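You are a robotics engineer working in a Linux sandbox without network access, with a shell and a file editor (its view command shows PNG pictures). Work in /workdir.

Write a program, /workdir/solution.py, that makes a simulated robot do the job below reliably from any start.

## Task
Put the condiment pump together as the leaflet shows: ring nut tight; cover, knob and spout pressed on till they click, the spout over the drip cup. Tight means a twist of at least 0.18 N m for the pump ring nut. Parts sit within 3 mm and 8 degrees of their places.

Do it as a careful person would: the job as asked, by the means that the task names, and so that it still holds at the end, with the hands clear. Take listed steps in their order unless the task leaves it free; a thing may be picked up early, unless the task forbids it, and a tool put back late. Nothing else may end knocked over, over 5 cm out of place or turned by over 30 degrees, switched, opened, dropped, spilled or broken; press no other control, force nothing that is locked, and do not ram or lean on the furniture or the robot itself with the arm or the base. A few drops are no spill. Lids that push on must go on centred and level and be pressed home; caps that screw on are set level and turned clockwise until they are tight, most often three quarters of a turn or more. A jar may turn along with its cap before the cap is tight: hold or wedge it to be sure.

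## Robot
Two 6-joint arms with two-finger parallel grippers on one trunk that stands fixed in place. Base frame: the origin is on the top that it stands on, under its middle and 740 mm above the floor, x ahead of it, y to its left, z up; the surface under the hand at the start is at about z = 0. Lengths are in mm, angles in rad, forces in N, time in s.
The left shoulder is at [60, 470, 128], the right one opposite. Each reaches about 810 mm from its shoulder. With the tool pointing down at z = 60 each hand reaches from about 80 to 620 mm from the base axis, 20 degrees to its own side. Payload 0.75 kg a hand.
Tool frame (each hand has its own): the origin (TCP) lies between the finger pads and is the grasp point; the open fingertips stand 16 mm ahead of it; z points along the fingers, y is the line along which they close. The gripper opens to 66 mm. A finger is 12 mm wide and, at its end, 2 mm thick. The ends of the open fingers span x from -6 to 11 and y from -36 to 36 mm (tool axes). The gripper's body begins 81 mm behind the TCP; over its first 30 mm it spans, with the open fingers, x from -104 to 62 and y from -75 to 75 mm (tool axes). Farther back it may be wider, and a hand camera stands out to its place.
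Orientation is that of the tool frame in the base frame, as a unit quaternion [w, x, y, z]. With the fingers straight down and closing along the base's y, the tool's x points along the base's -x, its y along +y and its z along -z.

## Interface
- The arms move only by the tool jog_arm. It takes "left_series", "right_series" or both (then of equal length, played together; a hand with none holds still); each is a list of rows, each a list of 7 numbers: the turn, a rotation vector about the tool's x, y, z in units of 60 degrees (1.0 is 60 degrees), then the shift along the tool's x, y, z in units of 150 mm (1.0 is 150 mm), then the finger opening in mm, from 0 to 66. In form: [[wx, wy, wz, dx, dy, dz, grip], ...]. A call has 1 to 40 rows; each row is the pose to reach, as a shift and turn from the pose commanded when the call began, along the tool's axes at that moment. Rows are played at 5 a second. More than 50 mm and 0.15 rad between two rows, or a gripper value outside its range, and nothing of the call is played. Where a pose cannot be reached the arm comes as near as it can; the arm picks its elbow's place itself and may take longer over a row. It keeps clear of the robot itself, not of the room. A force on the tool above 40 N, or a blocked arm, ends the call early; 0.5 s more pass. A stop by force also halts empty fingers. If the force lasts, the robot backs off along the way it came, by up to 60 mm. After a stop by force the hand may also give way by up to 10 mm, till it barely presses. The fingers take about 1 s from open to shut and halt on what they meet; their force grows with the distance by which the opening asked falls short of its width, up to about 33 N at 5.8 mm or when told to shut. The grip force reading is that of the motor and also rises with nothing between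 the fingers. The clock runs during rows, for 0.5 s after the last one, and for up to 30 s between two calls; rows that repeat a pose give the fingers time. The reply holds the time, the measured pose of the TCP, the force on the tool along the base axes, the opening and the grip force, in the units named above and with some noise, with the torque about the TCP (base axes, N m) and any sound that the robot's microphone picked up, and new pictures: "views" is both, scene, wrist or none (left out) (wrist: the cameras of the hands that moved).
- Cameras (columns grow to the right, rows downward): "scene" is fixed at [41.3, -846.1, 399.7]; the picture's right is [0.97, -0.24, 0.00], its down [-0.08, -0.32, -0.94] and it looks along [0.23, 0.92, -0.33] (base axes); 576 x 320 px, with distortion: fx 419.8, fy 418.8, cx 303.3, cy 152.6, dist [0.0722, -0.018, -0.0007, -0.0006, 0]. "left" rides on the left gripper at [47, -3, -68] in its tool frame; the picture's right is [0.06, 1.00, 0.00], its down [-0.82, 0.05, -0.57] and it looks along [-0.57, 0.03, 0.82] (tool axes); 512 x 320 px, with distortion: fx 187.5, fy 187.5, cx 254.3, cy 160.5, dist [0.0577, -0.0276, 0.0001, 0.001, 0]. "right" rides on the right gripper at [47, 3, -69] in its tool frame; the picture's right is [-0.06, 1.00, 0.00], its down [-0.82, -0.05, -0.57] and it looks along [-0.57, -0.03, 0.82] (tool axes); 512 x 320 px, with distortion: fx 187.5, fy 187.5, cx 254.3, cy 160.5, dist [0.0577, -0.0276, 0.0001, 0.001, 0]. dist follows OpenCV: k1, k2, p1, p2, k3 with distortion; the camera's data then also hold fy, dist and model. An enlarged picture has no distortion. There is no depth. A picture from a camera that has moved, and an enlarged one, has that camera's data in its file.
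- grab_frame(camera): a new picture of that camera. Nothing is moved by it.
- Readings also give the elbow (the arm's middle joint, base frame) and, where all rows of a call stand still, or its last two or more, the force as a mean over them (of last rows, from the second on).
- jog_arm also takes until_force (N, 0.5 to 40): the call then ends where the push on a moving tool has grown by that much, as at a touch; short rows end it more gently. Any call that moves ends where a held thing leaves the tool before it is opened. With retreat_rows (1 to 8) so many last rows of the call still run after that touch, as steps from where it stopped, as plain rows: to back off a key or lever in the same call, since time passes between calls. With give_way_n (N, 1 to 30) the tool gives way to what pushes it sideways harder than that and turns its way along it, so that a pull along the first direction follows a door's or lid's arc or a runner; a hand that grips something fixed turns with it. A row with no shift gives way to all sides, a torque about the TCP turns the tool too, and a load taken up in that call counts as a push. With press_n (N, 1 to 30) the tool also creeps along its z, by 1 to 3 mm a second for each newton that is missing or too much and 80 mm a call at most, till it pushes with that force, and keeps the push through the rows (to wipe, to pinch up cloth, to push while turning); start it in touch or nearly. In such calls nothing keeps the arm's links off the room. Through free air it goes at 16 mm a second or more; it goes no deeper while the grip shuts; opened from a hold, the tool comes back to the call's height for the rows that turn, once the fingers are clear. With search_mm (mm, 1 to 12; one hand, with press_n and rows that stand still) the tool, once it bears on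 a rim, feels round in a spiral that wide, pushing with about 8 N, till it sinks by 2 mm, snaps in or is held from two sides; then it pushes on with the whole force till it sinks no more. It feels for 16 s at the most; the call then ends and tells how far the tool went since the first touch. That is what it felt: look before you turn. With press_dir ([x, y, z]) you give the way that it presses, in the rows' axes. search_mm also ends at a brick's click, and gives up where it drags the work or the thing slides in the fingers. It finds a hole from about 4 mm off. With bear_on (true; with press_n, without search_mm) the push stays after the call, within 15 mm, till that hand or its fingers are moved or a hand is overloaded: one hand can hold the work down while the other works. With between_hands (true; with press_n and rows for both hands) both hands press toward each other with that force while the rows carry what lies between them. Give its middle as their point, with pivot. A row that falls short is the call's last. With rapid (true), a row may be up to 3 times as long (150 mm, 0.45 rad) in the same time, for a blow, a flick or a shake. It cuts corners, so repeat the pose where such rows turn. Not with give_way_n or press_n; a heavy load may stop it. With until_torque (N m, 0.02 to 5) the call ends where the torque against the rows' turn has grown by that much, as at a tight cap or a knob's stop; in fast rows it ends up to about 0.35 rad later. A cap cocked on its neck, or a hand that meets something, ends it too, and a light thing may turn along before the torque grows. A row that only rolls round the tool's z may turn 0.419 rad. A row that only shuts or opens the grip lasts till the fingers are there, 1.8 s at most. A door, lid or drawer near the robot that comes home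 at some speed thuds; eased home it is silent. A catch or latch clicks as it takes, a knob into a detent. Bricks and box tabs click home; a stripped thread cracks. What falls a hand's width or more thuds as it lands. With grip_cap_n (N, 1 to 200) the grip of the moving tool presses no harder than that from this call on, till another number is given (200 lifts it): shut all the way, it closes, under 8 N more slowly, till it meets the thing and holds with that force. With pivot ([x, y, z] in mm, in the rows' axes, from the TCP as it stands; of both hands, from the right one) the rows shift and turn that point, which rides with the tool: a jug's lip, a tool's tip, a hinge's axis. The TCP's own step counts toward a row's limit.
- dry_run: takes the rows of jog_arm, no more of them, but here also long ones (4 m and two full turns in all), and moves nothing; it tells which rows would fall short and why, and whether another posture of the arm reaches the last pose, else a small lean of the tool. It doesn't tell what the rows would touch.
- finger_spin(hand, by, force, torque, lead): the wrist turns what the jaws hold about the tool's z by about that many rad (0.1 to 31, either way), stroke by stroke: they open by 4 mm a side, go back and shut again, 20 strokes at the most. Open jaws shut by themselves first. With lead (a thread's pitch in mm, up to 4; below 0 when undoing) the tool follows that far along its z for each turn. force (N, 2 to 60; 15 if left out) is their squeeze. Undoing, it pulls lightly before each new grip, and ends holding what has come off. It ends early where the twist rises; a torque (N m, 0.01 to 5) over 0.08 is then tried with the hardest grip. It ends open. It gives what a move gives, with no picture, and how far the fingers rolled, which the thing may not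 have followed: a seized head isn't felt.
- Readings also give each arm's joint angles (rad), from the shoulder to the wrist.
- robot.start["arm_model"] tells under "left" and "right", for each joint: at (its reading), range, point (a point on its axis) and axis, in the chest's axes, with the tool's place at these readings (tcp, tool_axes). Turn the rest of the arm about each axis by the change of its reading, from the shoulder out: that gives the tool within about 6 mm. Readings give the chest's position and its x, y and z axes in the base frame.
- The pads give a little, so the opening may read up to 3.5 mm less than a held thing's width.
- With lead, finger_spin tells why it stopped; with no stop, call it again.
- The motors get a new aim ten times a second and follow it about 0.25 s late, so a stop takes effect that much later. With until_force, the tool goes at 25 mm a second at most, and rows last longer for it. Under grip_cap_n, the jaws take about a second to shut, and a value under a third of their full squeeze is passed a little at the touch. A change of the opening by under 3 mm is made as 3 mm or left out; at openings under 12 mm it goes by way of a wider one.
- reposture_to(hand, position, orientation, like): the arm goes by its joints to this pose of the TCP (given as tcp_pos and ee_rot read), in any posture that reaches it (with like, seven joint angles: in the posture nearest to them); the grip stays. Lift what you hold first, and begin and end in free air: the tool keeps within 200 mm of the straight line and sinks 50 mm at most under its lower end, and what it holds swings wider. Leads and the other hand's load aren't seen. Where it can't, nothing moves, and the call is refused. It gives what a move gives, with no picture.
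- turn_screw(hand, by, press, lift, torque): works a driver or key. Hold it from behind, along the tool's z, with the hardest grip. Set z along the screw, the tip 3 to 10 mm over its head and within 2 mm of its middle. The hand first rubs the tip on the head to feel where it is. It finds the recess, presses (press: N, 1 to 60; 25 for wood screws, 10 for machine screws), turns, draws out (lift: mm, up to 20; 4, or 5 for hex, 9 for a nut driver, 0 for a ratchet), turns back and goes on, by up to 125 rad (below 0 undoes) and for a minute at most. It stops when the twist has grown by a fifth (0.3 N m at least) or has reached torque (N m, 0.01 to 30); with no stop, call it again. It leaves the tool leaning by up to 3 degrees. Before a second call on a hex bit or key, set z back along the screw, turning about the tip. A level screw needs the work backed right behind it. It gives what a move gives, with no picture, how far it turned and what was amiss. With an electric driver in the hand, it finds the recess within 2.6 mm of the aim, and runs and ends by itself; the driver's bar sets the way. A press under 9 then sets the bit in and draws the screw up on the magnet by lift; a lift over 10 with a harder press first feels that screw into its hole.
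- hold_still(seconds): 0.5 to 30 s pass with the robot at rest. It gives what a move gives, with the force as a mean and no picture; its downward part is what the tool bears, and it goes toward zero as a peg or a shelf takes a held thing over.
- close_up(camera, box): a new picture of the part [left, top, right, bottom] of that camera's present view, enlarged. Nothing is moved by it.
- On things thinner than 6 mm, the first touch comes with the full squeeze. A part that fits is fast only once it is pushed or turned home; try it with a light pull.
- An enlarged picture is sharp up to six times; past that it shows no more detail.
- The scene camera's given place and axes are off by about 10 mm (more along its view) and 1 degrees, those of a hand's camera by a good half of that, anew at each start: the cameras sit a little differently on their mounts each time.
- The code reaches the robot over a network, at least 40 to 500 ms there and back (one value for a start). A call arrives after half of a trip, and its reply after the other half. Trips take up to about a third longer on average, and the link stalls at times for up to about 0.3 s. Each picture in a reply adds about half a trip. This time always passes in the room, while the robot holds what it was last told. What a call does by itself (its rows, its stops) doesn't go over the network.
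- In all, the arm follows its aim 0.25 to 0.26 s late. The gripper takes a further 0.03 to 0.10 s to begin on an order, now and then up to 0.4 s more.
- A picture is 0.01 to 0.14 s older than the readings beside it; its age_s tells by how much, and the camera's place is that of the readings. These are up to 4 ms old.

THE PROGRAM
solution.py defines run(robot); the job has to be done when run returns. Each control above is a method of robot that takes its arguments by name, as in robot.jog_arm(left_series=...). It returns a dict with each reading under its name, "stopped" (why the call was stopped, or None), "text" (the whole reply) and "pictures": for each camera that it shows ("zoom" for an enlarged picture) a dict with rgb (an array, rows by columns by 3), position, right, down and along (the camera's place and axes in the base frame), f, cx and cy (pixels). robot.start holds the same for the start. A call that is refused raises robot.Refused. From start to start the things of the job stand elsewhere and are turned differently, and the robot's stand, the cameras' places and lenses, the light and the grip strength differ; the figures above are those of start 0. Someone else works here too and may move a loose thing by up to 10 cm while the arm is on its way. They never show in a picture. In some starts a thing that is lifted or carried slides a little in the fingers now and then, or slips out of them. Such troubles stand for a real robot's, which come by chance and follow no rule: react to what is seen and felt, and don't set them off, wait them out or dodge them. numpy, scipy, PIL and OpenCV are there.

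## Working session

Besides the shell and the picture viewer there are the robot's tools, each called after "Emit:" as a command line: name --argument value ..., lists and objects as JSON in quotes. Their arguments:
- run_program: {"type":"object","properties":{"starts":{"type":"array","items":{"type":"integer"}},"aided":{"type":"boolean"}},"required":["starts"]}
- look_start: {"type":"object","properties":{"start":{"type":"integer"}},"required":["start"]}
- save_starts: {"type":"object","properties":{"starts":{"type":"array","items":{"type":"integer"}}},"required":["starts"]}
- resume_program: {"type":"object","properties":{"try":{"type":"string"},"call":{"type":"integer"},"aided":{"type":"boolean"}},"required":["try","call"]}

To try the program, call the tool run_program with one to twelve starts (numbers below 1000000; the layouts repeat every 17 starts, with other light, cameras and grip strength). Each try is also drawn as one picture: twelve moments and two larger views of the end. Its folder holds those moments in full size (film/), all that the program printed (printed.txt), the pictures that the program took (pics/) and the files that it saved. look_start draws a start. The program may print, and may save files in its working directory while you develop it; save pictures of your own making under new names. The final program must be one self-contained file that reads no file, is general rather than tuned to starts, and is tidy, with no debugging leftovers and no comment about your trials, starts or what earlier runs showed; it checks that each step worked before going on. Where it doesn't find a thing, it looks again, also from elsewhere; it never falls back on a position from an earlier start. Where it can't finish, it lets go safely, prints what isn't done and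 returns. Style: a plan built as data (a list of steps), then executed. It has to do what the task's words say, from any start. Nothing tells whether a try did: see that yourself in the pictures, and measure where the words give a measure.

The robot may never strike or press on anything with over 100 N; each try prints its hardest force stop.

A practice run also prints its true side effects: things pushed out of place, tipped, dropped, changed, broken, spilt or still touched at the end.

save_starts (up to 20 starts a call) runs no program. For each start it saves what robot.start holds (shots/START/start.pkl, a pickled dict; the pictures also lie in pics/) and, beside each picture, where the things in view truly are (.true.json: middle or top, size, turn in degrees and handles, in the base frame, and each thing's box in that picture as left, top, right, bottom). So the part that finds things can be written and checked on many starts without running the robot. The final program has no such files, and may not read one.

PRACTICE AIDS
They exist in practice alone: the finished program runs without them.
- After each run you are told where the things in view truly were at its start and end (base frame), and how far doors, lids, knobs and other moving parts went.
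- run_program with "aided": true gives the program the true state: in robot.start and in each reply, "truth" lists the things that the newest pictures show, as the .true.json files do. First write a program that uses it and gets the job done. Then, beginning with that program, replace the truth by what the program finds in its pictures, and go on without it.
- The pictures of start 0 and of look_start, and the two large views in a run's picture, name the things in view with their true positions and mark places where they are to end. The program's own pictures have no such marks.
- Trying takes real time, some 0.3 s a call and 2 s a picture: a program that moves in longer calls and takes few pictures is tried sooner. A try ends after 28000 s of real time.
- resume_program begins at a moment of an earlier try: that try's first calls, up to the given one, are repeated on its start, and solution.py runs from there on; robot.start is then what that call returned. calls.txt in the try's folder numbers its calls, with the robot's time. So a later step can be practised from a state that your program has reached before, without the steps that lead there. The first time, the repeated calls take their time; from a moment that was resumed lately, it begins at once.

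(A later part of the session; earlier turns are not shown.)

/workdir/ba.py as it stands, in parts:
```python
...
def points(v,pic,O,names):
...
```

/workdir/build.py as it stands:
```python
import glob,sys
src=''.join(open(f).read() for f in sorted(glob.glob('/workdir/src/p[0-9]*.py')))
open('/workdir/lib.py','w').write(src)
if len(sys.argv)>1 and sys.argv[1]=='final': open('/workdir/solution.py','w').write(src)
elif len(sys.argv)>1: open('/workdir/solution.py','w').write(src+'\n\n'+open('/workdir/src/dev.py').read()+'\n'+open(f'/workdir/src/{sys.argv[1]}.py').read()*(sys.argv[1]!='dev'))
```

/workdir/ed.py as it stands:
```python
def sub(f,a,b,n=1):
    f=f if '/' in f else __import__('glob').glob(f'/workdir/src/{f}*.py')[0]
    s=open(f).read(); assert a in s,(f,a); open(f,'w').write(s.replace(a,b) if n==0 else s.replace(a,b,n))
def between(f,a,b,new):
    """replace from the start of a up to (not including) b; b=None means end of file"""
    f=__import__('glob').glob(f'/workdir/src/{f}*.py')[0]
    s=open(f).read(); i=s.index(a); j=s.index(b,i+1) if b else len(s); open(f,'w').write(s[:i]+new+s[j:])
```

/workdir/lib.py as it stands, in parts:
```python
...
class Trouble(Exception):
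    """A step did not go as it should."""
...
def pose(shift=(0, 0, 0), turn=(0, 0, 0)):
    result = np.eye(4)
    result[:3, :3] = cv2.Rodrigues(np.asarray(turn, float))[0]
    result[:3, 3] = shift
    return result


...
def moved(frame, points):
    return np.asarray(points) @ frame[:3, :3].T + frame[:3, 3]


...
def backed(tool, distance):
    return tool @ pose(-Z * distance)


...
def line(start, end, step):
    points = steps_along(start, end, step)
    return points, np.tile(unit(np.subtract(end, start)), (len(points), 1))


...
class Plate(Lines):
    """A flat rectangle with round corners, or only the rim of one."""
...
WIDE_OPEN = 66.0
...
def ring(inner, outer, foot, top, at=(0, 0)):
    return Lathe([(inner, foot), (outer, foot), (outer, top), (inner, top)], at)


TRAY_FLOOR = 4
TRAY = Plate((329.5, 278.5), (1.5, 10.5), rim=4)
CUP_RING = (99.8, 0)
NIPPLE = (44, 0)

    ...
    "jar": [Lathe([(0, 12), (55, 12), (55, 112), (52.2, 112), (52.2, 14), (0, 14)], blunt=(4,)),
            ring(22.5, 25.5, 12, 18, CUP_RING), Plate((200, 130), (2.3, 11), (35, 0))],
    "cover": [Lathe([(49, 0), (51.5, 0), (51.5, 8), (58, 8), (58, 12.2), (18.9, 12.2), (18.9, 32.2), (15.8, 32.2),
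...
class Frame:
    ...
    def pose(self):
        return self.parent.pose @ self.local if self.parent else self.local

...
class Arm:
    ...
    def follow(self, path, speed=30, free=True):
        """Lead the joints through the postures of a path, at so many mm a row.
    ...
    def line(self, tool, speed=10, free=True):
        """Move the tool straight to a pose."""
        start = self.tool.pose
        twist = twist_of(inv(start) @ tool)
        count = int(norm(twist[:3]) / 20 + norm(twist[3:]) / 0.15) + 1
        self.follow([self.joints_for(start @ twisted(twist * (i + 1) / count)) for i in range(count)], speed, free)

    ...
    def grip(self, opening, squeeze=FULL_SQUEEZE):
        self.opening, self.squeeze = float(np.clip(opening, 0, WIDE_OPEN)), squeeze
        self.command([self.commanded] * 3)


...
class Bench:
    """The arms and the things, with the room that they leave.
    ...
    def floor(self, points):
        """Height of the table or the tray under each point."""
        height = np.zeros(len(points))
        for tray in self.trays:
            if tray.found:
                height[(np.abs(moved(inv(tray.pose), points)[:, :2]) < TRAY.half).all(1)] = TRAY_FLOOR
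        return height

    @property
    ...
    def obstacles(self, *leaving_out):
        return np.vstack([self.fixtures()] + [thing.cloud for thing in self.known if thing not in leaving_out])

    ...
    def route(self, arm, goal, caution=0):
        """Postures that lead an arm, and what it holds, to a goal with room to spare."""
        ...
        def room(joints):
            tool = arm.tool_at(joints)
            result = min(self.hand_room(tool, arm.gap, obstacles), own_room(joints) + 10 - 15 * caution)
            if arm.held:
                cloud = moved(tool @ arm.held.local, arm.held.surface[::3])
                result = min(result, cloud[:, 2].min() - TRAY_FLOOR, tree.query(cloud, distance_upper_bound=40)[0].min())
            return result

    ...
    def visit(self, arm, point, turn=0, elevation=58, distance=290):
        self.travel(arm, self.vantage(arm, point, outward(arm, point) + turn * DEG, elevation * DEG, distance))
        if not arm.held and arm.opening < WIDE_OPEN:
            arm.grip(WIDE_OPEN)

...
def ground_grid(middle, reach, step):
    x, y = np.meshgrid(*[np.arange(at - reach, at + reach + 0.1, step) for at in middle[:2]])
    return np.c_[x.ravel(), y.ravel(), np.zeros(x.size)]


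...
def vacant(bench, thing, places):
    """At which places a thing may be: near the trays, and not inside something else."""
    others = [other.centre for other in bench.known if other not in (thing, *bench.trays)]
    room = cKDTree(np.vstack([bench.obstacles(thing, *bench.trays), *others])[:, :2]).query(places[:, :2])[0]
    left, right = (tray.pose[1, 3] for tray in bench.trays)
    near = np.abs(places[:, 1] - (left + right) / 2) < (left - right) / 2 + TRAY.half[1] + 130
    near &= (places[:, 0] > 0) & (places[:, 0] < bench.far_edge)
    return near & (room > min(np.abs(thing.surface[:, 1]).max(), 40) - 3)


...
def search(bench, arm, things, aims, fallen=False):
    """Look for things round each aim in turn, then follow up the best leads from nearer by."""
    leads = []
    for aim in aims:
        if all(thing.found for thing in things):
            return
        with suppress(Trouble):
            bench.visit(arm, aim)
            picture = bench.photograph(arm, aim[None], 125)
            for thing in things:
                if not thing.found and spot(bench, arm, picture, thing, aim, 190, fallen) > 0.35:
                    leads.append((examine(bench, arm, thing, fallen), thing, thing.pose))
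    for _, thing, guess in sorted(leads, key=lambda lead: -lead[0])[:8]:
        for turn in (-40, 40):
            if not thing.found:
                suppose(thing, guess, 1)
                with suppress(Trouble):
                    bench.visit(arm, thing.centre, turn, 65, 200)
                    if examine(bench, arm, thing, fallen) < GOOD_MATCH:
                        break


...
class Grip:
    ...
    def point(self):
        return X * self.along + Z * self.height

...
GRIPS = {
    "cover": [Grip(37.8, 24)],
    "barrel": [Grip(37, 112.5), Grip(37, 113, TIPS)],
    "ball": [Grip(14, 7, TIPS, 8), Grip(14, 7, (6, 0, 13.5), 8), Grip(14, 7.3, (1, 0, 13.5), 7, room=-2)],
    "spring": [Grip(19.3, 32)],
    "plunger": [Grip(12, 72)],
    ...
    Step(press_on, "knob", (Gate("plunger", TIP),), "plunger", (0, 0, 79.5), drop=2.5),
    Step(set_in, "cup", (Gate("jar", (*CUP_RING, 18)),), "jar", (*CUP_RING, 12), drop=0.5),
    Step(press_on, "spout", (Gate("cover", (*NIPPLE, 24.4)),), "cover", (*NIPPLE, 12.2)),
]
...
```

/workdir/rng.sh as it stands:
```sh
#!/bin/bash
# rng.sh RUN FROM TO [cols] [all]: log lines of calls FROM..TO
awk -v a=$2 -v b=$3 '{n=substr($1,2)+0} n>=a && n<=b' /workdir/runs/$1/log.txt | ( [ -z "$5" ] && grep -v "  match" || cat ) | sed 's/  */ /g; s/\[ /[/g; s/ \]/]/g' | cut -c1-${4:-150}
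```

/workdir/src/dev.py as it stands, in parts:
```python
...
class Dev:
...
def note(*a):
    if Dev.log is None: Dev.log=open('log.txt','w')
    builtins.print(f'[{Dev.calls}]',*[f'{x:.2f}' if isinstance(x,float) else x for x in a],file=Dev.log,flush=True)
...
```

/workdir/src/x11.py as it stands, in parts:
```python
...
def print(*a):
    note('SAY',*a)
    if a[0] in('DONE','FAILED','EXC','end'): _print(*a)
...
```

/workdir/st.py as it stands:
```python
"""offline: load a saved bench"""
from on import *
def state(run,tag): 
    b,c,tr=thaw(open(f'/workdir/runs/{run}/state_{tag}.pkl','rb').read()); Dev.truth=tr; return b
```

```bash
cd /workdir && ./rng.sh 046_start52 925 1046 200 | grep -v "match\|travel" | cut -c1-190 | head -90
```

```text
[925] line l to [343.2 16.7 285.] err [-0.83 0.18 -0.11] rot [0.14 0. -0.19] F [-3.6 6. -4.7] gap 25.60 Tz 0.15
[927] line l to [343.1 16.6 285.2] err [-0.23 0.26 0.69] rot [-0.09 -0.13 -0.16] F [-4.9 5.9 -6.3] gap 25.60 Tz 0.07
[929] line l to [343. 16.8 285.4] err [0.24 -0.23 0.43] rot [0.12 -0.02 0.17] F [-3.3 3.2 -4.3] gap 25.60 Tz 0.05
[931] line l to [343. 16.9 285.5] err [0.29 -0.6 -1.21] rot [0.11 0.06 -0.14] F [-0.8 1. -3.6] gap 25.60 Tz 0.06
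[933] line l to [342.9 16.8 285.6] err [0.68 0.57 -1.33] rot [0.13 -0.04 -0.34] F [-0.9 1.1 -2.2] gap 25.60 Tz 0.01
[935] line l to [343. 17. 285.8] err [0.77 0.5 -0.57] rot [0.25 0.11 -0.23] F [-1. 0.2 -1.5] gap 25.60 Tz -0.02
[937] grip l 0.00 -> 17.50 33.00
[938] push r [0. 0. 0.] tcp [382.75 -17.58 327.49] F [0.3 0.06 -1.43] T [-0.01 -0.01 0.12] lag [-1. -0. 16. 16. -2. -5.]
[939] grip r 19.20 -> 18.80 0.00
[940] line r to [389.6 -30.4 331.4] err [0.33 0.82 -1.42] rot [0.17 -0.02 0.37] F [8.7 4.4 2.7] gap 18.80 Tz 0.21
[941] line r to [403.5 -55.2 337.6] err [-0.31 0.73 0.3] rot [-0.11 -0.25 0.07] F [1.4 0.3 -0.1] gap 18.80 Tz -0.06
[943] INHAND spout left tilt 33.17 merit 6.87 spot [2.07 0.16 12.47] turn [3.38 0.81 -0.74] gap 17.50
[944] grip r 66.00 -> 66.00 0.10
[954] REL cover,spout spout [-2.64 -7.11 24.29 -2.88 -1.06 1.18] [140.0, 200.0] 2 age 0
[955] line l to [334.6 -42.3 155.9] err [0.35 -0.04 0.5] rot [0.16 -0.08 -0.08] F [2.1 -2.9 -1.7] gap 17.50 Tz -0.08
[957] REL cover,spout spout [-0.76 -1.44 20.02 -0.27 0.22 0.29] [135.0, 195.0] 1 age 0
[958] line l to [334.7 -42.2 152.7] err [-0.48 -0.35 1.02] rot [-0.08 0.03 0.17] F [-0.4 0.6 -1.8] gap 17.50 Tz 0.06
[959] line l to [334.7 -42.2 142.7] err [0.19 -0.09 2.82] rot [0.19 0.2 0.18] F [-1.6 0.4 0.4] gap 17.50 Tz 0.21
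[961] REL cover,spout spout [-0.44 -1.05 8.99 -0.16 0.43 0.03] [124.0, 184.0] 1 age 0
[962] line l to [334.8 -42.2 136.5] err [-0.01 -0.73 1.61] rot [-0.16 0.2 0.16] F [1.8 -1.9 -0.3] gap 17.50 Tz -0.19
[964] REL cover,spout spout [-0.49 -0.99 1.05 1.25 0.53 -0.59] [117.0, 176.0] 1 age 0
[965] push l [-0. -0. -8.] tcp [334.79 -42.43 137.75] F [-1.23 0.11 8.02] T [-0.11 0. 0.07] lag [0. 25. 21. -5. -2. 4.]
[966] push l [-0. -0. -12.] tcp [334.69 -42.34 137.64] F [0.05 -1.63 12.04] T [-0.38 0.03 -0.04] lag [0. 35. 25. 2. -7. 6.]
[967] SOUND ['heard: snap']
[967] push l [-0. -0. -16.] tcp [334.39 -42.77 136.74] F [-3.87 1.79 16.56] T [-0.23 -0.04 0.19] lag [1. 42. 32. 7. -12. -1.]
[968] SOUND ['heard: pop']
[968] push l [0. 0. 0.] tcp [334.37 -42.79 136.56] F [-2.36 0.77 -0.77] T [-0.04 0.03 0.05] lag [-2. 3. 9. -22. 9. 4.]
[969] SOUND ['heard: snap']
[969] grip l 25.70 -> 25.50 0.10
[970] line l to [336.5 -28.2 139.9] err [1.24 -0.21 1.52] rot [0.15 0.15 0.06] F [-0.4 0.2 -0.5] gap 25.50 Tz 0.09
[971] line l to [339.4 1.3 145.4] err [2.12 -0.76 1.73] rot [0.31 0.05 0.33] F [3.2 -3.4 -0.7] gap 25.50 Tz 0.10
[973] REL cover,spout spout [0. -0.72 0.44 -3.72 0.44 -5.32] [117.0, 175.0] 0 age 0
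[973] SAY spout: the spout points the wrong way
[973] WHERE require < press_on < carry_out
[973] RECOVERED [None, None] est-truth [3.37 -0.82 -0.93] truth [309.0, -41.0, 146.0] tilt 0 yaw -123.0 est tilt 3.6 yaw 234.8 age 0
[978] PLAN direct_hold 7.64
[979] grip r 25.70 -> 26.00 0.00
[983] line r to [330.1 -54.7 172.] err [1.16 -0.93 -0.92] rot [-0.24 -0.06 0.09] F [4.6 5.7 0.7] gap 26.00 Tz -0.05
[985] line r to [330.2 -54.6 172.] err [0.6 -1.26 -0.18] rot [-0.23 -0.06 0.28] F [-2.3 -4.5 -4.8] gap 26.00 Tz 0.03
[987] line r to [330.6 -54.2 150.1] err [0.7 -0.91 2.88] rot [0.22 0.09 0.13] F [0.5 -0.1 -0.7] gap 26.00 Tz -0.04
[989] line r to [330.6 -54.2 150.1] err [0.81 -0.94 1.49] rot [-0.04 0.07 0.12] F [0.3 0.9 -0.8] gap 26.00 Tz 0.00
[991] line r to [330.6 -54.2 150.1] err [0.33 -0.51 0.67] rot [0.15 0.03 0.01] F [2.8 5.1 1.2] gap 26.00 Tz -0.05
[993] line r to [330.7 -54.2 150.1] err [-0.68 0.29 0.75] rot [0.18 -0.09 -0.03] F [3.2 6. 2.5] gap 26.00 Tz -0.03
[995] line r to [330.7 -54.2 150.1] err [-0.2 0.82 0.73] rot [0.02 -0.02 0.01] F [0.8 0.3 -0.3] gap 26.00 Tz 0.01
[997] line r to [330.7 -54.3 150.1] err [0.2 0.51 -1.01] rot [0.04 -0.13 0.08] F [1.8 4.1 1.2] gap 26.00 Tz -0.01
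[999] line r to [330.7 -54.3 150.1] err [0.35 -0.27 -1.81] rot [-0.05 0.02 0.08] F [1.1 0.6 -1.9] gap 26.00 Tz 0.01
[1001] line r to [330.7 -54.3 150.1] err [-0.83 0.27 0.28] rot [-0.18 0.05 0.05] F [-3.9 -4.6 -3.] gap 26.00 Tz 0.04
[1003] grip r 0.00 -> 17.40 33.20
[1005] SOUND ['heard: pop']
[1005] line r to [328.3 -53.2 162.2] err [0.16 0.23 -0.32] rot [-0.11 0.01 -0.24] F [-0.9 -1. -2.3] gap 17.40 Tz 0.01
[1006] line r to [328.4 -53. 179.9] err [0.27 -0.36 0.04] rot [-0.01 0.01 -0.26] F [-1.8 -3.9 -2.1] gap 17.40 Tz 0.03
[1007] line r to [328.7 -53.4 204.9] err [0.32 -0.54 1.55] rot [0.27 0.18 -0.21] F [3.2 5.5 2.1] gap 17.40 Tz -0.04
[1008] INHAND spout right tilt 1.81 merit 7.64 spot [5.17 -0.1 13.48] turn [0.05 -1.41 -0.77] gap 17.40
[1009] grip l 66.00 -> 65.50 0.00
[1019] REL cover,spout spout [3.42 1.73 27.24 -0.13 2.07 0.13] [142.0, 202.0] 1 age 0
[1020] line r to [330.8 -54.6 169.7] err [0.68 -0.23 0.81] rot [0.1 -0.03 -0.02] F [1.3 2.6 1.] gap 17.30 Tz 0.01
[1022] REL cover,spout spout [0.75 1.06 19.12 -0.21 0.07 0.24] [136.0, 195.0] 1 age 0
[1023] line r to [330.4 -54.5 167.1] err [1.34 -0.38 -1.1] rot [-0.19 -0.07 -0.18] F [5.8 7.8 2.5] gap 17.30 Tz 0.00
[1024] line r to [330.4 -54.5 167.1] err [-0.78 0.35 -0.36] rot [0.08 0.09 -0.31] F [2.8 4.1 0.4] gap 17.30 Tz -0.02
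[1025] line r to [330.4 -54.5 157.1] err [-0.37 0.32 1.18] rot [-0.04 0.12 -0.] F [3. 4. 1.] gap 17.30 Tz 0.01
[1027] REL cover,spout spout [1.91 0.75 6.75 -0.03 0.31 0.3] [124.0, 183.0] 1 age 0
[1028] line r to [330.2 -54.4 150.9] err [0.03 0.14 0.82] rot [-0. 0.02 -0.06] F [1.8 4.1 1.8] gap 17.30 Tz -0.02
[1030] REL cover,spout spout [1.21 0.67 0.7 -0.09 0.55 0.25] [117.0, 176.0] 1 age 0
[1031] push r [-0. -0. -8.] tcp [330.12 -54.57 151.61] F [5.31 7.36 12.22] T [-0.18 0.15 0.05] lag [1. 14. 26. 13. -6. 1.]
[1032] push r [-0. -0. -12.] tcp [329.91 -54.55 151.52] F [5.07 6.8 16.01] T [-0.2 0.17 0.04] lag [-0. 25. 25. 17. -1. -3.]
[1033] push r [-0. -0. -16.] tcp [329.81 -54.64 150.34] F [0.53 -0.11 14.22] T [0.15 -0.13 0.04] lag [0. 31. 28. 16. -1. -3.]
[1034] SOUND ['heard: snap']
[1034] push r [-0. -0. -20.] tcp [329.92 -54.52 148.65] F [0. -1.11 17.01] T [0.14 -0.29 0.03] lag [0. 38. 32. 17. -0. -6.]
[1035] push r [0. 0. 0.] tcp [329.91 -54.51 148.46] F [-0.03 -0.02 -2.25] T [0.05 0.06 0.02] lag [-3. -2. 10. 14. -3. -6.]
[1036] grip r 25.70 -> 25.40 0.10
[1037] line r to [329.9 -54.4 163.6] err [-0.03 0.22 1.68] rot [0.02 0.11 0.02] F [-4.5 -6.8 -3.2] gap 25.40 Tz 0.02
[1038] line r to [329.9 -54.2 195.2] err [0.35 -0.34 1.53] rot [0.1 -0.01 -0.05] F [0.9 1. 0.7] gap 25.40 Tz 0.03
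[1040] REL cover,spout spout [0.49 -0.1 -0.95 -0.11 -0.18 1.14] [116.0, 175.0] 0 age 0
[1040] SAY spout: clicked home
[1040] SAVED spout 1040
[1040] SAY DONE
[1046] grip r 66.00 -> 65.50 0.10
[1046] SAY end 1046 1697
```

```bash
cd /workdir && ./rng.sh 046_start63 260 268 200 | grep -v "match" | cut -c1-200 | head -12; echo; ./rng.sh 046_start63 1000 1040 200 | grep -v "match" | cut -c1-200 | head -40; grep -l "held thing left" runs/0*/log.txt | wc -l; ls -d runs/04[0-6]* | wc -l;  grep -c "held thing left the tool; the commanded pose is now the measured one$" runs/0[23]*/log.txt | grep -v ":0"
```

```text
[260] line l to [427.2 429.8 126.4] err [-0.1 -0.27 -0.06] rot [-0.05 -0.21 0.19] F [2.5 1.1 0.6] gap 47.00 Tz -0.04
[262] grip l 0.00 -> 35.80 32.20
[264] line l to [427.1 429.4 138.7] err [-0.7 -0.2 -3.66] rot [0.3 0.46 0.04] F [0.8 -0.1 -3.6] gap 35.80 Tz 0.01
[265] STOPPED jog_arm stopped in row 9 (left hand): the held thing left the tool; the commanded pose is now the measured one
[265] STOPTEXT ["left joints allow a turn about the tool's z of: [2.269, -3.665]", 'stopped in row 9 (left hand): the held thing left the tool; the commanded pose is now the measured one'] from [0.02 
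[265] SAY barrel: the left arm was stopped: stopped in row 9 (left hand): the held thing left the tool; the commanded pose is now the measured one
[265] WHERE command < command < follow < follow < line < pick_up < pick_up < fetch < bring < set_in < carry_out
[266] grip l 0.00 -> 0.00 23.20
[267] push l [0. 0. 0.] tcp [426.06 429.06 154.22] F [-1.6 0.11 -2.41] T [0.01 0.21 -0.07] lag [1. 1. 4. -1. 2. 3.]
[267] RECOVERED [None, None] est-truth [5.96 2.83 -4.5] truth [422.0, 425.0, 62.0] tilt 0 yaw 163.0 est tilt 0.0 yaw 90.0 age 0
[268] travel l [326. 445. 198.] q [-0.09 -1.82 1.92 -0.02 1.26 -0.03] err [-1. -9. -6. 2. 0. -1.]

[1001] line l to [323. -6.3 297.] err [0.61 0.44 1.75] rot [0.28 0.17 -0.11] F [-3.1 3.5 -3.6] gap 25.90 Tz 0.08
[1003] line l to [323. -6.2 296.9] err [1.17 -0. -1.94] rot [-0.31 -0.25 -0.16] F [-2.1 1.7 -4.4] gap 25.90 Tz 0.07
[1005] line l to [323. -6.2 297.] err [1.8 -0.77 -2.29] rot [0.05 0.15 0.12] F [8.1 -9.6 5.1] gap 25.90 Tz -0.07
[1007] line l to [323. -6.1 297.1] err [-0.59 -0.56 0.88] rot [0.18 0.21 0.43] F [3.7 -3.7 2.4] gap 25.90 Tz -0.05
[1009] line l to [323.1 -6.2 297.2] err [-0.39 0.27 0.52] rot [-0.02 -0.06 -0.21] F [2.3 -2.4 0.] gap 25.90 Tz 0.04
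[1011] grip l 0.00 -> 17.60 33.60
[1012] push r [0. 0. 0.] tcp [286. -16.84 324.85] F [2.36 3.56 2.91] T [-0.2 0.02 0.06] lag [-4. 14. -1. 11. 5. -4.]
[1013] grip r 19.20 -> 19.20 0.00
[1014] line r to [286.5 -27.8 335.3] err [1.15 0.65 -1.36] rot [0.23 -0.13 0.05] F [2.3 3.8 2.8] gap 19.20 Tz 0.04
[1015] line r to [289.9 -48.6 354.8] err [0.24 1.03 -0.44] rot [0.1 0.13 -0.07] F [-3.7 -3.1 -4.1] gap 19.20 Tz -0.11
[1017] INHAND spout left tilt 40.18 merit 6.80 spot [3.21 -0.07 13.01] turn [-0.37 1.06 -0.56] gap 17.60
[1018] grip r 66.00 -> 65.90 0.00
[1020] travel r [265. -81. 220.] q [1.08 -1.56 1.8 0. 0.57 -0.06] err [4. 13. -6. -24. 5. 29.]
[1022] STOPPED jog_arm stopped in row 13 (left hand): the held thing left the tool; the commanded pose is now the measured one
[1022] SOUND ['heard: thud, thud']
[1022] STOPTEXT ["left joints allow a turn about the tool's z of: [4.712, -1.222]", 'heard: thud, thud', 'stopped in row 13 (left hand): the held thing left the tool; the commanded pose is now the mea
[1022] SAY spout: the left arm was stopped: stopped in row 13 (left hand): the held thing left the tool; the commanded pose is now the measured one
[1022] WHERE command < command < follow < follow < travel < bring < press_on < carry_out
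[1023] grip l 0.00 -> 0.00 25.50
[1024] push l [0. 0. 0.] tcp [250.96 3.58 316.62] F [-2.11 1.6 -3.94] T [0.05 -0.08 0.02] lag [-0. 1. 5. 1. -1. -2.]
[1024] RECOVERED [None, None] est-truth [182.25 -8.61 19.65] truth [72.0, 19.0, 9.0] tilt 100 yaw -165.0 est tilt 0.0 yaw 90.0 age 0
[1026] travel l [219. 106. 200.] q [-1.16 -1.39 1.51 -0.01 1.25 -0.04] err [-5. -10. -4. 9. -6. -6.]
[1027] grip l 66.00 -> 65.90 0.10
[1029] EXAMINE spout 0.39 False est-truth [33.71 24.04 12.37] truth [72.0, 19.0, 9.0] tilt 100 yaw -165.0 est tilt 20.0 yaw 186.0 age 0
[1030] travel l [212. 176. 196.] q [-1.09 -1.6 1.73 -0.02 1.24 -0.03] err [2. -5. -3. -5. 4. 5.]
[1032] EXAMINE spout 0.52 False est-truth [10.25 15.39 2.76] truth [72.0, 19.0, 9.0] tilt 100 yaw -165.0 est tilt 85.0 yaw 18.0 age 0
[1033] travel l [215. 63. 176.] q [-1.21 -1.33 1.52 -0.01 1.05 -0.05] err [-3. 7. -6. 6. 5. -10.]
[1035] EXAMINE spout 0.31 False est-truth [292.25 -154.61 12.36] truth [72.0, 19.0, 9.0] tilt 100 yaw -165.0 est tilt 33.0 yaw 18.0 age 0
[1036] travel l [270. 102. 195.] q [-1.05 -1.3 1.4 -0.03 1.27 -0.03] err [7. 4. -8. -12. -1. 13.]
[1038] EXAMINE spout 0.31 False est-truth [295.25 -156.61 12.36] truth [72.0, 19.0, 9.0] tilt 100 yaw -165.0 est tilt 33.0 yaw 18.0 age 0
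[1039] travel l [187. 114. 192.] q [-1.19 -1.43 1.57 -0.09 1.26 0.35] err [-7. -2. 8. 3. -5. -4.]
7
56
runs/028_start4/log.txt:2
```

```bash
cd /workdir && rm -rf src_bak4 && cp -r src src_bak4 && python - <<'E'
from ed import *
sub('p4','''        """Height of the table or the tray under each point."""
        height = np.zeros(len(points))
        for tray in self.trays:
            if tray.found:
                height[(np.abs(moved(inv(tray.pose), points)[:, :2]) < TRAY.half).all(1)] = TRAY_FLOOR
        return height
''','''        """Height of what lies under each point: the table, a tray, the jar's base or the cover on the jar."""
        height = np.zeros(len(points))
        jar, cover = self.things["jar"], self.things["cover"]
        for thing, plate, level in (*[(tray, TRAY, TRAY_FLOOR) for tray in self.trays], (jar, JAR_BASE, JAR_FLOOR)):
            if thing.found:
                height[(np.abs(moved(inv(thing.pose), points) - plate.at)[:, :2] < plate.half).all(1)] = level
        if jar.found and cover.parent is jar:
            height[norm(points[:, :2] - cover.pose[:2, 3], axis=1) < 55] = cover.pose[2, 3] + COVER_TOP
        return height
''')
sub('p1','''CUP_RING = (99.8, 0)
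''','''JAR_FLOOR, COVER_TOP = 12, 12.2
JAR_BASE = Plate((200, 130), (2.3, 11), (35, 0))
CUP_RING = (99.8, 0)
''')
sub('p1','ring(22.5, 25.5, 12, 18, CUP_RING), Plate((200, 130), (2.3, 11), (35, 0))],','ring(22.5, 25.5, JAR_FLOOR, 18, CUP_RING), JAR_BASE],')
sub('p8','"jar", (*CUP_RING, 12), drop','"jar", (*CUP_RING, JAR_FLOOR), drop')
sub('p8','"cover", (*NIPPLE, 12.2))','"cover", (*NIPPLE, COVER_TOP))')
sub('p5','''    room = cKDTree(np.vstack([bench.obstacles(thing, *bench.trays), *others])[:, :2]).query(places[:, :2])[0]
''','''    points, floor, room = np.vstack([bench.obstacles(thing, *bench.trays), *others]), bench.floor(places), np.zeros(len(places))
    for level in np.unique(floor):
        room[floor == level] = cKDTree(points[points[:, 2] > level + 3, :2]).query(places[floor == level, :2])[0]
''')
E
sed -n '1,/^wrap(globals(),.contrast_in_barrel/p' src/x11.py > src/x12.py; cat >> src/x12.py <<'E'
# injected slips on the way to the hover pose
_travel=Bench.travel; Dev.drops=None
def travel(self,arm,goal):
    if Dev.drops is None:
        rng=np.random.default_rng(int(abs(sum(self.robot.start['left_contact_force'])*1000+self.robot.start['pictures']['left']['rgb'].sum())))
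        Dev.drops={str(n):rng.uniform(0.25,1.0) for n in rng.choice(list(GRIPS),3,replace=False)}; note('DROPS',Dev.drops)
    if not arm.held or arm.held.name not in Dev.drops or goal is None: return _travel(self,arm,goal)
    share=Dev.drops.pop(arm.held.name); path=np.array([arm.joints,*self.route(arm,goal)])
    run_=np.r_[0,np.cumsum(norm(np.diff(path,axis=0),axis=1))]; s=share*run_[-1]
    arm.follow([*path[1:][run_[1:]<s],np.array([np.interp(s,run_,c) for c in path.T])])
    at=arm.held.centre
    arm.grip(arm.gap+8); self.robot.hold_still(seconds=0.5); arm.grip(0)
    if arm.gap>5: arm.grip(WIDE_OPEN); arm.line(backed(arm.tool.pose,25),free=False); arm.grip(0)
    raise Trouble(f'INJECTED drop at {share:.2f} {at.round()} jar {self.things["jar"].pose[:2,3].round()}')
Bench.travel=travel
E
python build.py x12; python - <<'E'
import sys; sys.path.insert(0,'/workdir')
from st import *
b=state('046_start53','spring'); P=ground_grid(b.things['jar'].centre,150,10)
P[:,2]=b.floor(P); V=vacant(b,b.things['collar'],P); n=int(len(P)**.5)
for r,v in zip(P[:,2].reshape(n,n),V.reshape(n,n)): print(''.join((' .' if h==0 else ' t' if h==4 else ' b' if h==12 else ' C') if ok else '  ' for h,ok in zip(r,v)))
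E
```

```text
 . . . . . . . . . . . . . . . . . . . . . . . . . . . . . . .
 . . . . . . . . . . . . . . . . . . . . . . . . . . . . . . .
 . . . . . . . . . . . . . . . . . . . . . . . . . . . . . . .
 . . . . . . . . . . . . . . . . . . . . . . . . . . . . . . .
 . . . . . . . . . . . . . . . . . . . . . . . . . . . . . . .
 . . . . . . . . . . . . . . . . . . . . . . . . . . . . . . .
 . . . . . . . . . . . . . . . . . . . . . . . . . . . . . . .
 . . . . . . . . . . . . . . . . . .               . . . . . .
 . . . . . . . . . . . .                   b b b b . . . . . .
 . . . . . .             b b b       C C       b b   . . . . .
 . . . .     b b b b b b b b     C C C C C C     b   . . . . .
 . . . .   b b b b b b b b     C C C C C C C C       . . . . .
 . . . .   b b b b b b b b   C C C C     C C C C     . . . . .
 . . . .   b b         b     C C C         C C C     . . . . .
 . . . .   b               C                 C C     . . . . .
 . . . .   b     b b                         C C       . . . .
 . . . . .       b b             C         C C C       . . . .
 . . . . .       b b     b   C C C C     C C C C   b   . . . .
 . . . . .               b     C C C C C C C C     b   . . . .
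 . . . . .   b         b b b     C C C C C C     b b   . . . .
 . . . . .   b b b b b b b b b                 b b     . . . .
 . . . . .   b b b b b b b b b b b                 . . . . . .
 . . . . . .   b b b b b b             . . . . . . . . . . . .
 . . . . . .               . . . . . . . . . . . . . . . . . .
 . . . . . . . . . . . . . . . . . . . . . . . . . . . . . . .
 . . . . . . . . . . . . . . . . . . . . . . . . . . . . . . .
 . . . . . . . . . . . . . . . . . . . . . . . . . . . . . . .
 . . . . . . . . . . . . . . . . . . . . . . . . . . . . . . .
 . . . . . . . . . . . . . . . . . . . . . . . . . . . . . . .
 . . . . . . . . . . . . . . . . . . . . . . . . . . . . . . .
 . . . . . . . . . . . . . . . . . . . . . . . . . . . . . . .
```

```bash
cd /workdir && python - <<'E'
from ed import *
sub('p5','''        with suppress(Trouble):
            bench.visit(arm, aim)
''','''        aim = aim + Z * bench.floor(aim[None])
        with suppress(Trouble):
            bench.visit(arm, aim)
''')
E
python build.py x12; python -m pyflakes lib.py 2>/dev/null
```

```text
(no output)
```

Emit:
run_program --starts '[70,71,74,76,78,79,81,83,85,86]' --aided true

```text
start 70: the program ran to its end; ended at 2679 s after 1248 calls; force stops 0; side effects: none; picture: runs/047_start70/film.png
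truly, at the start (base frame, mm): pump jar middle [328.0, 14.0, 56.0], turned -99.0 degrees; pump barrel middle [433.0, 417.0, 62.0], turned 41.0 degrees; valve ball middle [138.0, 314.0, 7.0], turned -171.0 degrees; pump spring middle [392.0, 263.0, 32.0], turned 41.0 degrees; pump plunger middle [382.0, -220.0, 49.0], turned 90.0 degrees; portion collar middle [466.0, -213.0, 12.0], turned 138.0 degrees; drip cup middle [296.0, -271.0, 19.0], turned -40.0 degrees; pump cover middle [242.0, 282.0, 20.0], turned 65.0 degrees; pump ring nut middle [274.0, -184.0, 17.0], turned -128.0 degrees; pump knob middle [97.0, -270.0, 14.0], turned 50.0 degrees; pump spout middle [344.0, -369.0, 30.0], turned -110.0 degrees; condiment pump leaflet middle [597.0, 10.0, 133.0], turned -90.0 degrees; green drying tray middle [327.0, -295.0, 8.0], turned -90.0 degrees; blue drying tray middle [327.0, 315.0, 15.0], turned -90.0 degrees
truly, at the end (base frame, mm): pump jar middle [328.0, 14.0, 56.0], turned -99.0 degrees; pump barrel middle [362.0, 8.0, 89.0], turned -48.0 degrees; valve ball middle [362.0, 8.0, 41.0], turned -80.0 degrees; pump spring middle [362.0, 8.0, 81.0], turned -3.0 degrees; pump plunger middle [362.0, 8.0, 153.0], turned 94.0 degrees; portion collar middle [363.0, 9.0, 159.0], turned -97.0 degrees; drip cup middle [264.0, 23.0, 27.0], turned 43.0 degrees; pump cover middle [363.0, 8.0, 120.0], turned -99.0 degrees; pump ring nut middle [363.0, 8.0, 139.0], turned -175.0 degrees; pump knob middle [362.0, 8.0, 202.0], turned -90.0 degrees; pump spout middle [293.0, 21.0, 145.0], turned -102.0 degrees; blue drying tray middle [327.0, 315.0, 15.0], turned -90.0 degrees; green drying tray middle [327.0, -295.0, 8.0], turned -90.0 degrees
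DONE
end 1248 2590

start 71: the program ran to its end; ended at 1427 s after 555 calls; force stops 0; side effects: none; picture: runs/047_start71/film.png
truly, at the start (base frame, mm): pump jar middle [360.0, -45.0, 56.0], turned -94.0 degrees; pump barrel middle [320.0, 426.0, 62.0], turned -69.0 degrees; pump spring middle [448.0, 299.0, 32.0], turned 0.0 degrees; pump plunger middle [382.0, -220.0, 49.0], turned 90.0 degrees; portion collar middle [441.0, -329.0, 12.0], turned -97.0 degrees; drip cup middle [447.0, -249.0, 19.0], turned -143.0 degrees; pump cover middle [272.0, 265.0, 20.0], turned -55.0 degrees; pump ring nut middle [201.0, -201.0, 17.0], turned -54.0 degrees; pump knob middle [76.0, -294.0, 14.0], turned 112.0 degrees; pump spout middle [344.0, -369.0, 30.0], turned -110.0 degrees; green drying tray middle [327.0, -295.0, 8.0], turned -90.0 degrees; blue drying tray middle [327.0, 315.0, 15.0], turned -90.0 degrees; condiment pump leaflet middle [597.0, 10.0, 133.0], turned -90.0 degrees
truly, at the end (base frame, mm): pump jar middle [360.0, -45.0, 56.0], turned -94.0 degrees; pump barrel middle [395.0, -47.0, 89.0], turned -162.0 degrees; valve ball middle [395.0, -47.0, 41.0], turned -61.0 degrees; pump spring middle [462.0, 55.0, 10.0], turned -39.0 degrees; pump plunger middle [382.0, -220.0, 49.0], turned 90.0 degrees; portion collar middle [441.0, -329.0, 12.0], turned -97.0 degrees; drip cup middle [447.0, -249.0, 19.0], turned -143.0 degrees; pump cover middle [395.0, -47.0, 120.0], turned -94.0 degrees; pump ring nut middle [201.0, -201.0, 17.0], turned -54.0 degrees; pump knob middle [76.0, -294.0, 14.0], turned 112.0 degrees; pump spout middle [344.0, -369.0, 30.0], turned -110.0 degrees; blue drying tray middle [327.0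, 315.0, 15.0], turned -90.0 degrees; green drying tray middle [327.0, -295.0, 8.0], turned -90.0 degrees
FAILED giving up on the spring
end 555 2721

start 74: the program ran to its end; ended at 8111 s after 3138 calls; force stops 0; side effects: none; picture: runs/047_start74/film.png
truly, at the start (base frame, mm): pump jar middle [339.0, 11.0, 56.0], turned -58.0 degrees; pump barrel middle [352.0, 331.0, 62.0], turned 121.0 degrees; valve ball middle [267.0, 443.0, 11.0], turned 54.0 degrees; pump spring middle [353.0, 278.0, 32.0], turned -39.0 degrees; pump plunger middle [382.0, -220.0, 49.0], turned 90.0 degrees; portion collar middle [312.0, -220.0, 12.0], turned 90.0 degrees; drip cup middle [309.0, -278.0, 19.0], turned 44.0 degrees; pump cover middle [223.0, 270.0, 20.0], turned 118.0 degrees; pump ring nut middle [237.0, -220.0, 17.0], turned -90.0 degrees; pump knob middle [74.0, -274.0, 14.0], turned 50.0 degrees; pump spout middle [344.0, -369.0, 30.0], turned -110.0 degrees; green drying tray middle [327.0, -295.0, 8.0], turned -90.0 degrees; condiment pump leaflet middle [597.0, 10.0, 133.0], turned -90.0 degrees; blue drying tray middle [327.0, 315.0, 15.0], turned -90.0 degrees
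truly, at the end (base frame, mm): pump jar middle [339.0, 11.0, 56.0], turned -58.0 degrees; pump barrel middle [369.0, 30.0, 89.0], turned 42.0 degrees; valve ball middle [369.0, 30.0, 41.0], turned -38.0 degrees; pump plunger middle [369.0, 30.0, 153.0], turned 171.0 degrees; portion collar middle [370.0, 31.0, 159.0], turned -9.0 degrees; drip cup middle [309.0, -278.0, 19.0], turned 44.0 degrees; pump cover middle [369.0, 29.0, 120.0], turned -58.0 degrees; pump ring nut middle [369.0, 29.0, 139.0], turned 10.0 degrees; pump knob middle [-73.0, -45.0, 14.0], turned -144.0 degrees; pump spout middle [344.0, -369.0, 30.0], turned -110.0 degrees; blue drying tray middle [327.0, 315.0, 15.0], turned -90.0 degrees; green drying tray middle [327.0, -295.0, 8.0], turned -90.0 degrees
FAILED giving up on the knob
end 3138 5884

start 76: the program ran to its end; ended at 1716 s after 533 calls; force stops 0; side effects: none; picture: runs/047_start76/film.png
truly, at the start (base frame, mm): pump jar middle [296.0, 6.0, 56.0], turned -74.0 degrees; pump barrel middle [318.0, 424.0, 62.0], turned -139.0 degrees; valve ball middle [236.0, 429.0, 11.0], turned -74.0 degrees; pump spring middle [430.0, 318.0, 32.0], turned -50.0 degrees; pump plunger middle [382.0, -220.0, 49.0], turned 90.0 degrees; portion collar middle [312.0, -220.0, 12.0], turned 90.0 degrees; drip cup middle [360.0, -280.0, 19.0], turned 48.0 degrees; pump cover middle [237.0, 270.0, 20.0], turned -27.0 degrees; pump ring nut middle [247.0, -242.0, 17.0], turned -91.0 degrees; pump knob middle [181.0, -337.0, 18.0], turned 21.0 degrees; pump spout middle [391.0, -432.0, 15.0], turned -143.0 degrees; green drying tray middle [327.0, -295.0, 8.0], turned -90.0 degrees; blue drying tray middle [327.0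, 315.0, 15.0], turned -90.0 degrees
truly, at the end (base frame, mm): pump jar middle [296.0, 6.0, 56.0], turned -74.0 degrees; pump barrel middle [318.0, 424.0, 62.0], turned -139.0 degrees; valve ball middle [236.0, 429.0, 11.0], turned -74.0 degrees; pump spring middle [430.0, 318.0, 32.0], turned -50.0 degrees; pump plunger middle [382.0, -220.0, 49.0], turned 90.0 degrees; portion collar middle [312.0, -220.0, 12.0], turned 90.0 degrees; drip cup middle [360.0, -280.0, 19.0], turned 48.0 degrees; pump cover middle [306.0, 96.0, 57.0], turned -31.0 degrees; pump ring nut middle [247.0, -242.0, 17.0], turned -91.0 degrees; pump knob middle [181.0, -337.0, 18.0], turned 21.0 degrees; pump spout middle [391.0, -432.0, 15.0], turned -143.0 degrees; blue drying tray middle [327.0, 315.0, 15.0], turned -90.0 degrees; green drying tray middle [327.0, -295.0, 8.0], turned -90.0 degrees
FAILED giving up on the cover
end 533 2385

start 78: the program ran to its end; ended at 3027 s after 1315 calls; force stops 0; side effects: none; picture: runs/047_start78/film.png
truly, at the start (base frame, mm): pump jar middle [367.0, 6.0, 56.0], turned -78.0 degrees; pump barrel middle [417.0, 416.0, 62.0], turned 34.0 degrees; valve ball middle [175.0, 177.0, 19.0], turned -142.0 degrees; pump spring middle [462.0, 363.0, 32.0], turned -99.0 degrees; pump plunger middle [382.0, -220.0, 49.0], turned 90.0 degrees; portion collar middle [290.0, -391.0, 12.0], turned -46.0 degrees; drip cup middle [322.0, -305.0, 19.0], turned 90.0 degrees; pump cover middle [272.0, 265.0, 20.0], turned -55.0 degrees; pump ring nut middle [74.0, -182.0, 13.0], turned 127.0 degrees; pump knob middle [180.0, -341.0, 18.0], turned -117.0 degrees; pump spout middle [384.0, -455.0, 9.0], turned 54.0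 degrees; green drying tray middle [327.0, -295.0, 8.0], turned -90.0 degrees; blue drying tray middle [327.0, 315.0, 15.0], turned -90.0 degrees
truly, at the end (base frame, mm): pump jar middle [377.0, 20.0, 56.0], turned -77.0 degrees; pump barrel middle [411.0, 28.0, 89.0], turned 134.0 degrees; pump spring middle [410.0, 28.0, 81.0], turned -117.0 degrees; pump plunger middle [411.0, 28.0, 153.0], turned 38.0 degrees; portion collar middle [411.0, 28.0, 159.0], turned 127.0 degrees; drip cup middle [314.0, 4.0, 27.0], turned 0.0 degrees; pump cover middle [411.0, 28.0, 120.0], turned -77.0 degrees; pump ring nut middle [411.0, 28.0, 139.0], turned 53.0 degrees; pump knob middle [411.0, 28.0, 202.0], turned 99.0 degrees; pump spout middle [343.0, 10.0, 145.0], turned -72.0 degrees; blue drying tray middle [327.0, 315.0, 15.0], turned -90.0 degrees; green drying tray middle [327.0, -295.0, 8.0], turned -90.0 degrees
DONE
end 1315 2781

start 79: the program ran to its end; ended at 2746 s after 1158 calls; force stops 0; side effects: none; picture: runs/047_start79/film.png
truly, at the start (base frame, mm): pump jar middle [331.0, 58.0, 56.0], turned -99.0 degrees; pump barrel middle [358.0, 394.0, 62.0], turned -67.0 degrees; valve ball middle [175.0, 320.0, 11.0], turned 91.0 degrees; pump spring middle [441.0, 400.0, 32.0], turned 179.0 degrees; pump plunger middle [382.0, -220.0, 49.0], turned 90.0 degrees; portion collar middle [434.0, -336.0, 12.0], turned -176.0 degrees; drip cup middle [443.0, -271.0, 19.0], turned -82.0 degrees; pump cover middle [251.0, 264.0, 20.0], turned -113.0 degrees; pump ring nut middle [235.0, -185.0, 17.0], turned -148.0 degrees; pump knob middle [214.0, -292.0, 18.0], turned 54.0 degrees; pump spout middle [344.0, -369.0, 30.0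], turned -110.0 degrees; condiment pump leaflet middle [597.0, 10.0, 133.0], turned -90.0 degrees; green drying tray middle [327.0, -295.0, 8.0], turned -90.0 degrees; blue drying tray middle [327.0, 315.0, 15.0], turned -90.0 degrees
truly, at the end (base frame, mm): pump jar middle [331.0, 58.0, 56.0], turned -99.0 degrees; pump barrel middle [365.0, 52.0, 89.0], turned 94.0 degrees; valve ball middle [365.0, 52.0, 41.0], turned 144.0 degrees; pump spring middle [365.0, 53.0, 81.0], turned 105.0 degrees; pump plunger middle [366.0, 53.0, 153.0], turned 36.0 degrees; portion collar middle [365.0, 53.0, 159.0], turned 144.0 degrees; drip cup middle [267.0, 69.0, 27.0], turned -77.0 degrees; pump cover middle [366.0, 53.0, 120.0], turned -99.0 degrees; pump ring nut middle [366.0, 53.0, 139.0], turned 104.0 degrees; pump knob middle [366.0, 53.0, 202.0], turned -99.0 degrees; pump spout middle [296.0, 64.0, 145.0], turned -99.0 degrees; green drying tray middle [327.0, -295.0, 8.0], turned -90.0 degrees; blue drying tray middle [327.0, 315.0, 15.0], turned -90.0 degrees
DONE
end 1158 2701

start 81: the program ran to its end; ended at 3043 s after 1147 calls; force stops 0; side effects: none; picture: runs/047_start81/film.png
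truly, at the start (base frame, mm): pump jar middle [292.0, 28.0, 56.0], turned -77.0 degrees; pump barrel middle [424.0, 415.0, 62.0], turned 112.0 degrees; valve ball middle [246.0, 444.0, 11.0], turned 69.0 degrees; pump spring middle [405.0, 320.0, 32.0], turned -96.0 degrees; pump plunger middle [382.0, -220.0, 49.0], turned 90.0 degrees; portion collar middle [278.0, -379.0, 12.0], turned 19.0 degrees; drip cup middle [374.0, -314.0, 19.0], turned 177.0 degrees; pump cover middle [232.0, 269.0, 20.0], turned 178.0 degrees; pump ring nut middle [236.0, -205.0, 17.0], turned 3.0 degrees; pump knob middle [224.0, -278.0, 18.0], turned -2.0 degrees; pump spout middle [344.0, -369.0, 30.0], turned -110.0 degrees; green drying tray middle [327.0, -295.0, 8.0], turned -90.0 degrees; condiment pump leaflet middle [597.0, 10.0, 133.0], turned -90.0 degrees; blue drying tray middle [327.0, 315.0, 15.0], turned -90.0 degrees
truly, at the end (base frame, mm): pump jar middle [292.0, 28.0, 56.0], turned -77.0 degrees; pump barrel middle [327.0, 36.0, 89.0], turned 69.0 degrees; valve ball middle [327.0, 36.0, 41.0], turned 67.0 degrees; pump spring middle [326.0, 36.0, 81.0], turned -58.0 degrees; pump plunger middle [327.0, 36.0, 153.0], turned 99.0 degrees; portion collar middle [327.0, 36.0, 159.0], turned -4.0 degrees; pump cover middle [326.0, 36.0, 120.0], turned -77.0 degrees; pump ring nut middle [326.0, 36.0, 139.0], turned -162.0 degrees; pump knob middle [327.0, 36.0, 202.0], turned -78.0 degrees; pump spout middle [258.0, 21.0, 145.0], turned -79.0 degrees; blue drying tray middle [327.0, 315.0, 15.0], turned -90.0 degrees; green drying tray middle [327.0, -294.0, 8.0], turned -90.0 degrees
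DONE
end 1147 2645

start 83: the program ran to its end; ended at 1777 s after 522 calls; force stops 0; side effects: none; picture: runs/047_start83/film.png
truly, at the start (base frame, mm): pump jar middle [286.0, -7.0, 56.0], turned -96.0 degrees; pump barrel middle [474.0, 398.0, 62.0], turned -41.0 degrees; pump spring middle [402.0, 317.0, 32.0], turned -151.0 degrees; pump plunger middle [382.0, -220.0, 49.0], turned 90.0 degrees; portion collar middle [304.0, -250.0, 12.0], turned 7.0 degrees; drip cup middle [382.0, -305.0, 19.0], turned -1.0 degrees; pump cover middle [272.0, 265.0, 20.0], turned -55.0 degrees; pump ring nut middle [237.0, -220.0, 17.0], turned -90.0 degrees; pump knob middle [199.0, -296.0, 18.0], turned -99.0 degrees; pump spout middle [344.0, -369.0, 30.0], turned -110.0 degrees; green drying tray middle [327.0, -295.0, 8.0], turned -90.0 degrees; condiment pump leaflet middle [597.0, 10.0, 133.0], turned -90.0 degrees; blue drying tray middle [327.0, 315.0, 15.0], turned -90.0 degrees
truly, at the end (base frame, mm): pump jar middle [286.0, -7.0, 56.0], turned -96.0 degrees; pump barrel middle [474.0, 398.0, 62.0], turned -41.0 degrees; valve ball middle [175.0, 402.0, 11.0], turned 66.0 degrees; pump spring middle [402.0, 317.0, 32.0], turned -151.0 degrees; pump plunger middle [382.0, -220.0, 49.0], turned 90.0 degrees; portion collar middle [304.0, -250.0, 12.0], turned 7.0 degrees; drip cup middle [382.0, -305.0, 19.0], turned -1.0 degrees; pump cover middle [336.0, 67.0, 57.0], turned -44.0 degrees; pump ring nut middle [237.0, -220.0, 17.0], turned -90.0 degrees; pump knob middle [199.0, -296.0, 18.0], turned -99.0 degrees; pump spout middle [344.0, -369.0, 30.0], turned -110.0 degrees; blue drying tray middle [327.0, 315.0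, 15.0], turned -90.0 degrees; green drying tray middle [327.0, -295.0, 8.0], turned -90.0 degrees
FAILED giving up on the cover
end 522 2344

start 85: the program ran to its end; ended at 2405 s after 1199 calls; force stops 0; side effects: none; picture: runs/047_start85/film.png
truly, at the start (base frame, mm): pump jar middle [285.0, 31.0, 56.0], turned -115.0 degrees; pump barrel middle [390.0, 241.0, 62.0], turned -124.0 degrees; valve ball middle [146.0, 372.0, 7.0], turned 72.0 degrees; pump spring middle [372.0, 428.0, 32.0], turned 150.0 degrees; pump plunger middle [382.0, -220.0, 49.0], turned 90.0 degrees; portion collar middle [315.0, -286.0, 12.0], turned 153.0 degrees; drip cup middle [414.0, -305.0, 19.0], turned 70.0 degrees; pump cover middle [249.0, 284.0, 20.0], turned -107.0 degrees; pump ring nut middle [204.0, -225.0, 17.0], turned 57.0 degrees; pump knob middle [237.0, -356.0, 18.0], turned -2.0 degrees; pump spout middle [344.0, -369.0, 30.0], turned -110.0 degrees; green drying tray middle [327.0, -295.0, 8.0], turned -90.0 degrees; condiment pump leaflet middle [597.0, 10.0, 133.0], turned -90.0 degrees; blue drying tray middle [327.0, 315.0, 15.0], turned -90.0 degrees; order board middle [397.0, -380.0, -120.0], turned -90.0 degrees
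truly, at the end (base frame, mm): pump jar middle [285.0, 31.0, 56.0], turned -115.0 degrees; pump barrel middle [317.0, 17.0, 89.0], turned 134.0 degrees; valve ball middle [317.0, 17.0, 41.0], turned 174.0 degrees; pump spring middle [317.0, 17.0, 81.0], turned -142.0 degrees; pump plunger middle [317.0, 16.0, 153.0], turned 125.0 degrees; portion collar middle [317.0, 16.0, 159.0], turned 179.0 degrees; drip cup middle [226.0, 58.0, 27.0], turned 106.0 degrees; pump cover middle [317.0, 16.0, 120.0], turned -115.0 degrees; pump ring nut middle [317.0, 16.0, 139.0], turned -51.0 degrees; pump knob middle [317.0, 16.0, 202.0], turned -56.0 degrees; pump spout middle [253.0, 47.0, 145.0], turned -118.0 degrees; blue drying tray middle [327.0, 315.0, 15.0], turned -90.0 degrees; green drying tray middle [327.0, -295.0, 8.0], turned -90.0 degrees; order board middle [397.0, -380.0, -120.0], turned -90.0 degrees
DONE
end 1199 2387

start 86: the program ran to its end; ended at 3318 s after 1379 calls; force stops 0; side effects: pump cup on the floor; picture: runs/047_start86/film.png
truly, at the start (base frame, mm): pump jar middle [339.0, -60.0, 56.0], turned -120.0 degrees; pump barrel middle [330.0, 333.0, 62.0], turned -90.0 degrees; valve ball middle [137.0, 137.0, 7.0], turned -12.0 degrees; pump spring middle [408.0, 247.0, 32.0], turned 83.0 degrees; pump plunger middle [382.0, -270.0, 49.0], turned 90.0 degrees; portion collar middle [279.0, -418.0, 12.0], turned -29.0 degrees; drip cup middle [429.0, -393.0, 19.0], turned 11.0 degrees; pump cover middle [221.0, 206.0, 20.0], turned -1.0 degrees; pump ring nut middle [274.0, -275.0, 17.0], turned 120.0 degrees; pump knob middle [184.0, -341.0, 18.0], turned 35.0 degrees; pump spout middle [399.0, -490.0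, 15.0], turned -99.0 degrees; green drying tray middle [327.0, -345.0, 8.0], turned -90.0 degrees; blue drying tray middle [327.0, 265.0, 15.0], turned -90.0 degrees
truly, at the end (base frame, mm): pump jar middle [339.0, -60.0, 56.0], turned -120.0 degrees; pump barrel middle [369.0, -78.0, 89.0], turned -59.0 degrees; pump spring middle [369.0, -77.0, 81.0], turned 126.0 degrees; pump plunger middle [369.0, -78.0, 153.0], turned 120.0 degrees; portion collar middle [369.0, -78.0, 159.0], turned -74.0 degrees; pump cover middle [369.0, -78.0, 120.0], turned -119.0 degrees; pump ring nut middle [369.0, -78.0, 139.0], turned 35.0 degrees; pump knob middle [369.0, -78.0, 202.0], turned -54.0 degrees; pump spout middle [399.0, -490.0, 15.0], turned -99.0 degrees; green drying tray middle [327.0, -345.0, 8.0], turned -90.0 degrees; blue drying tray middle [327.0, 265.0, 15.0], turned -90.0 degrees
FAILED giving up on the cup
end 1379 2847
```

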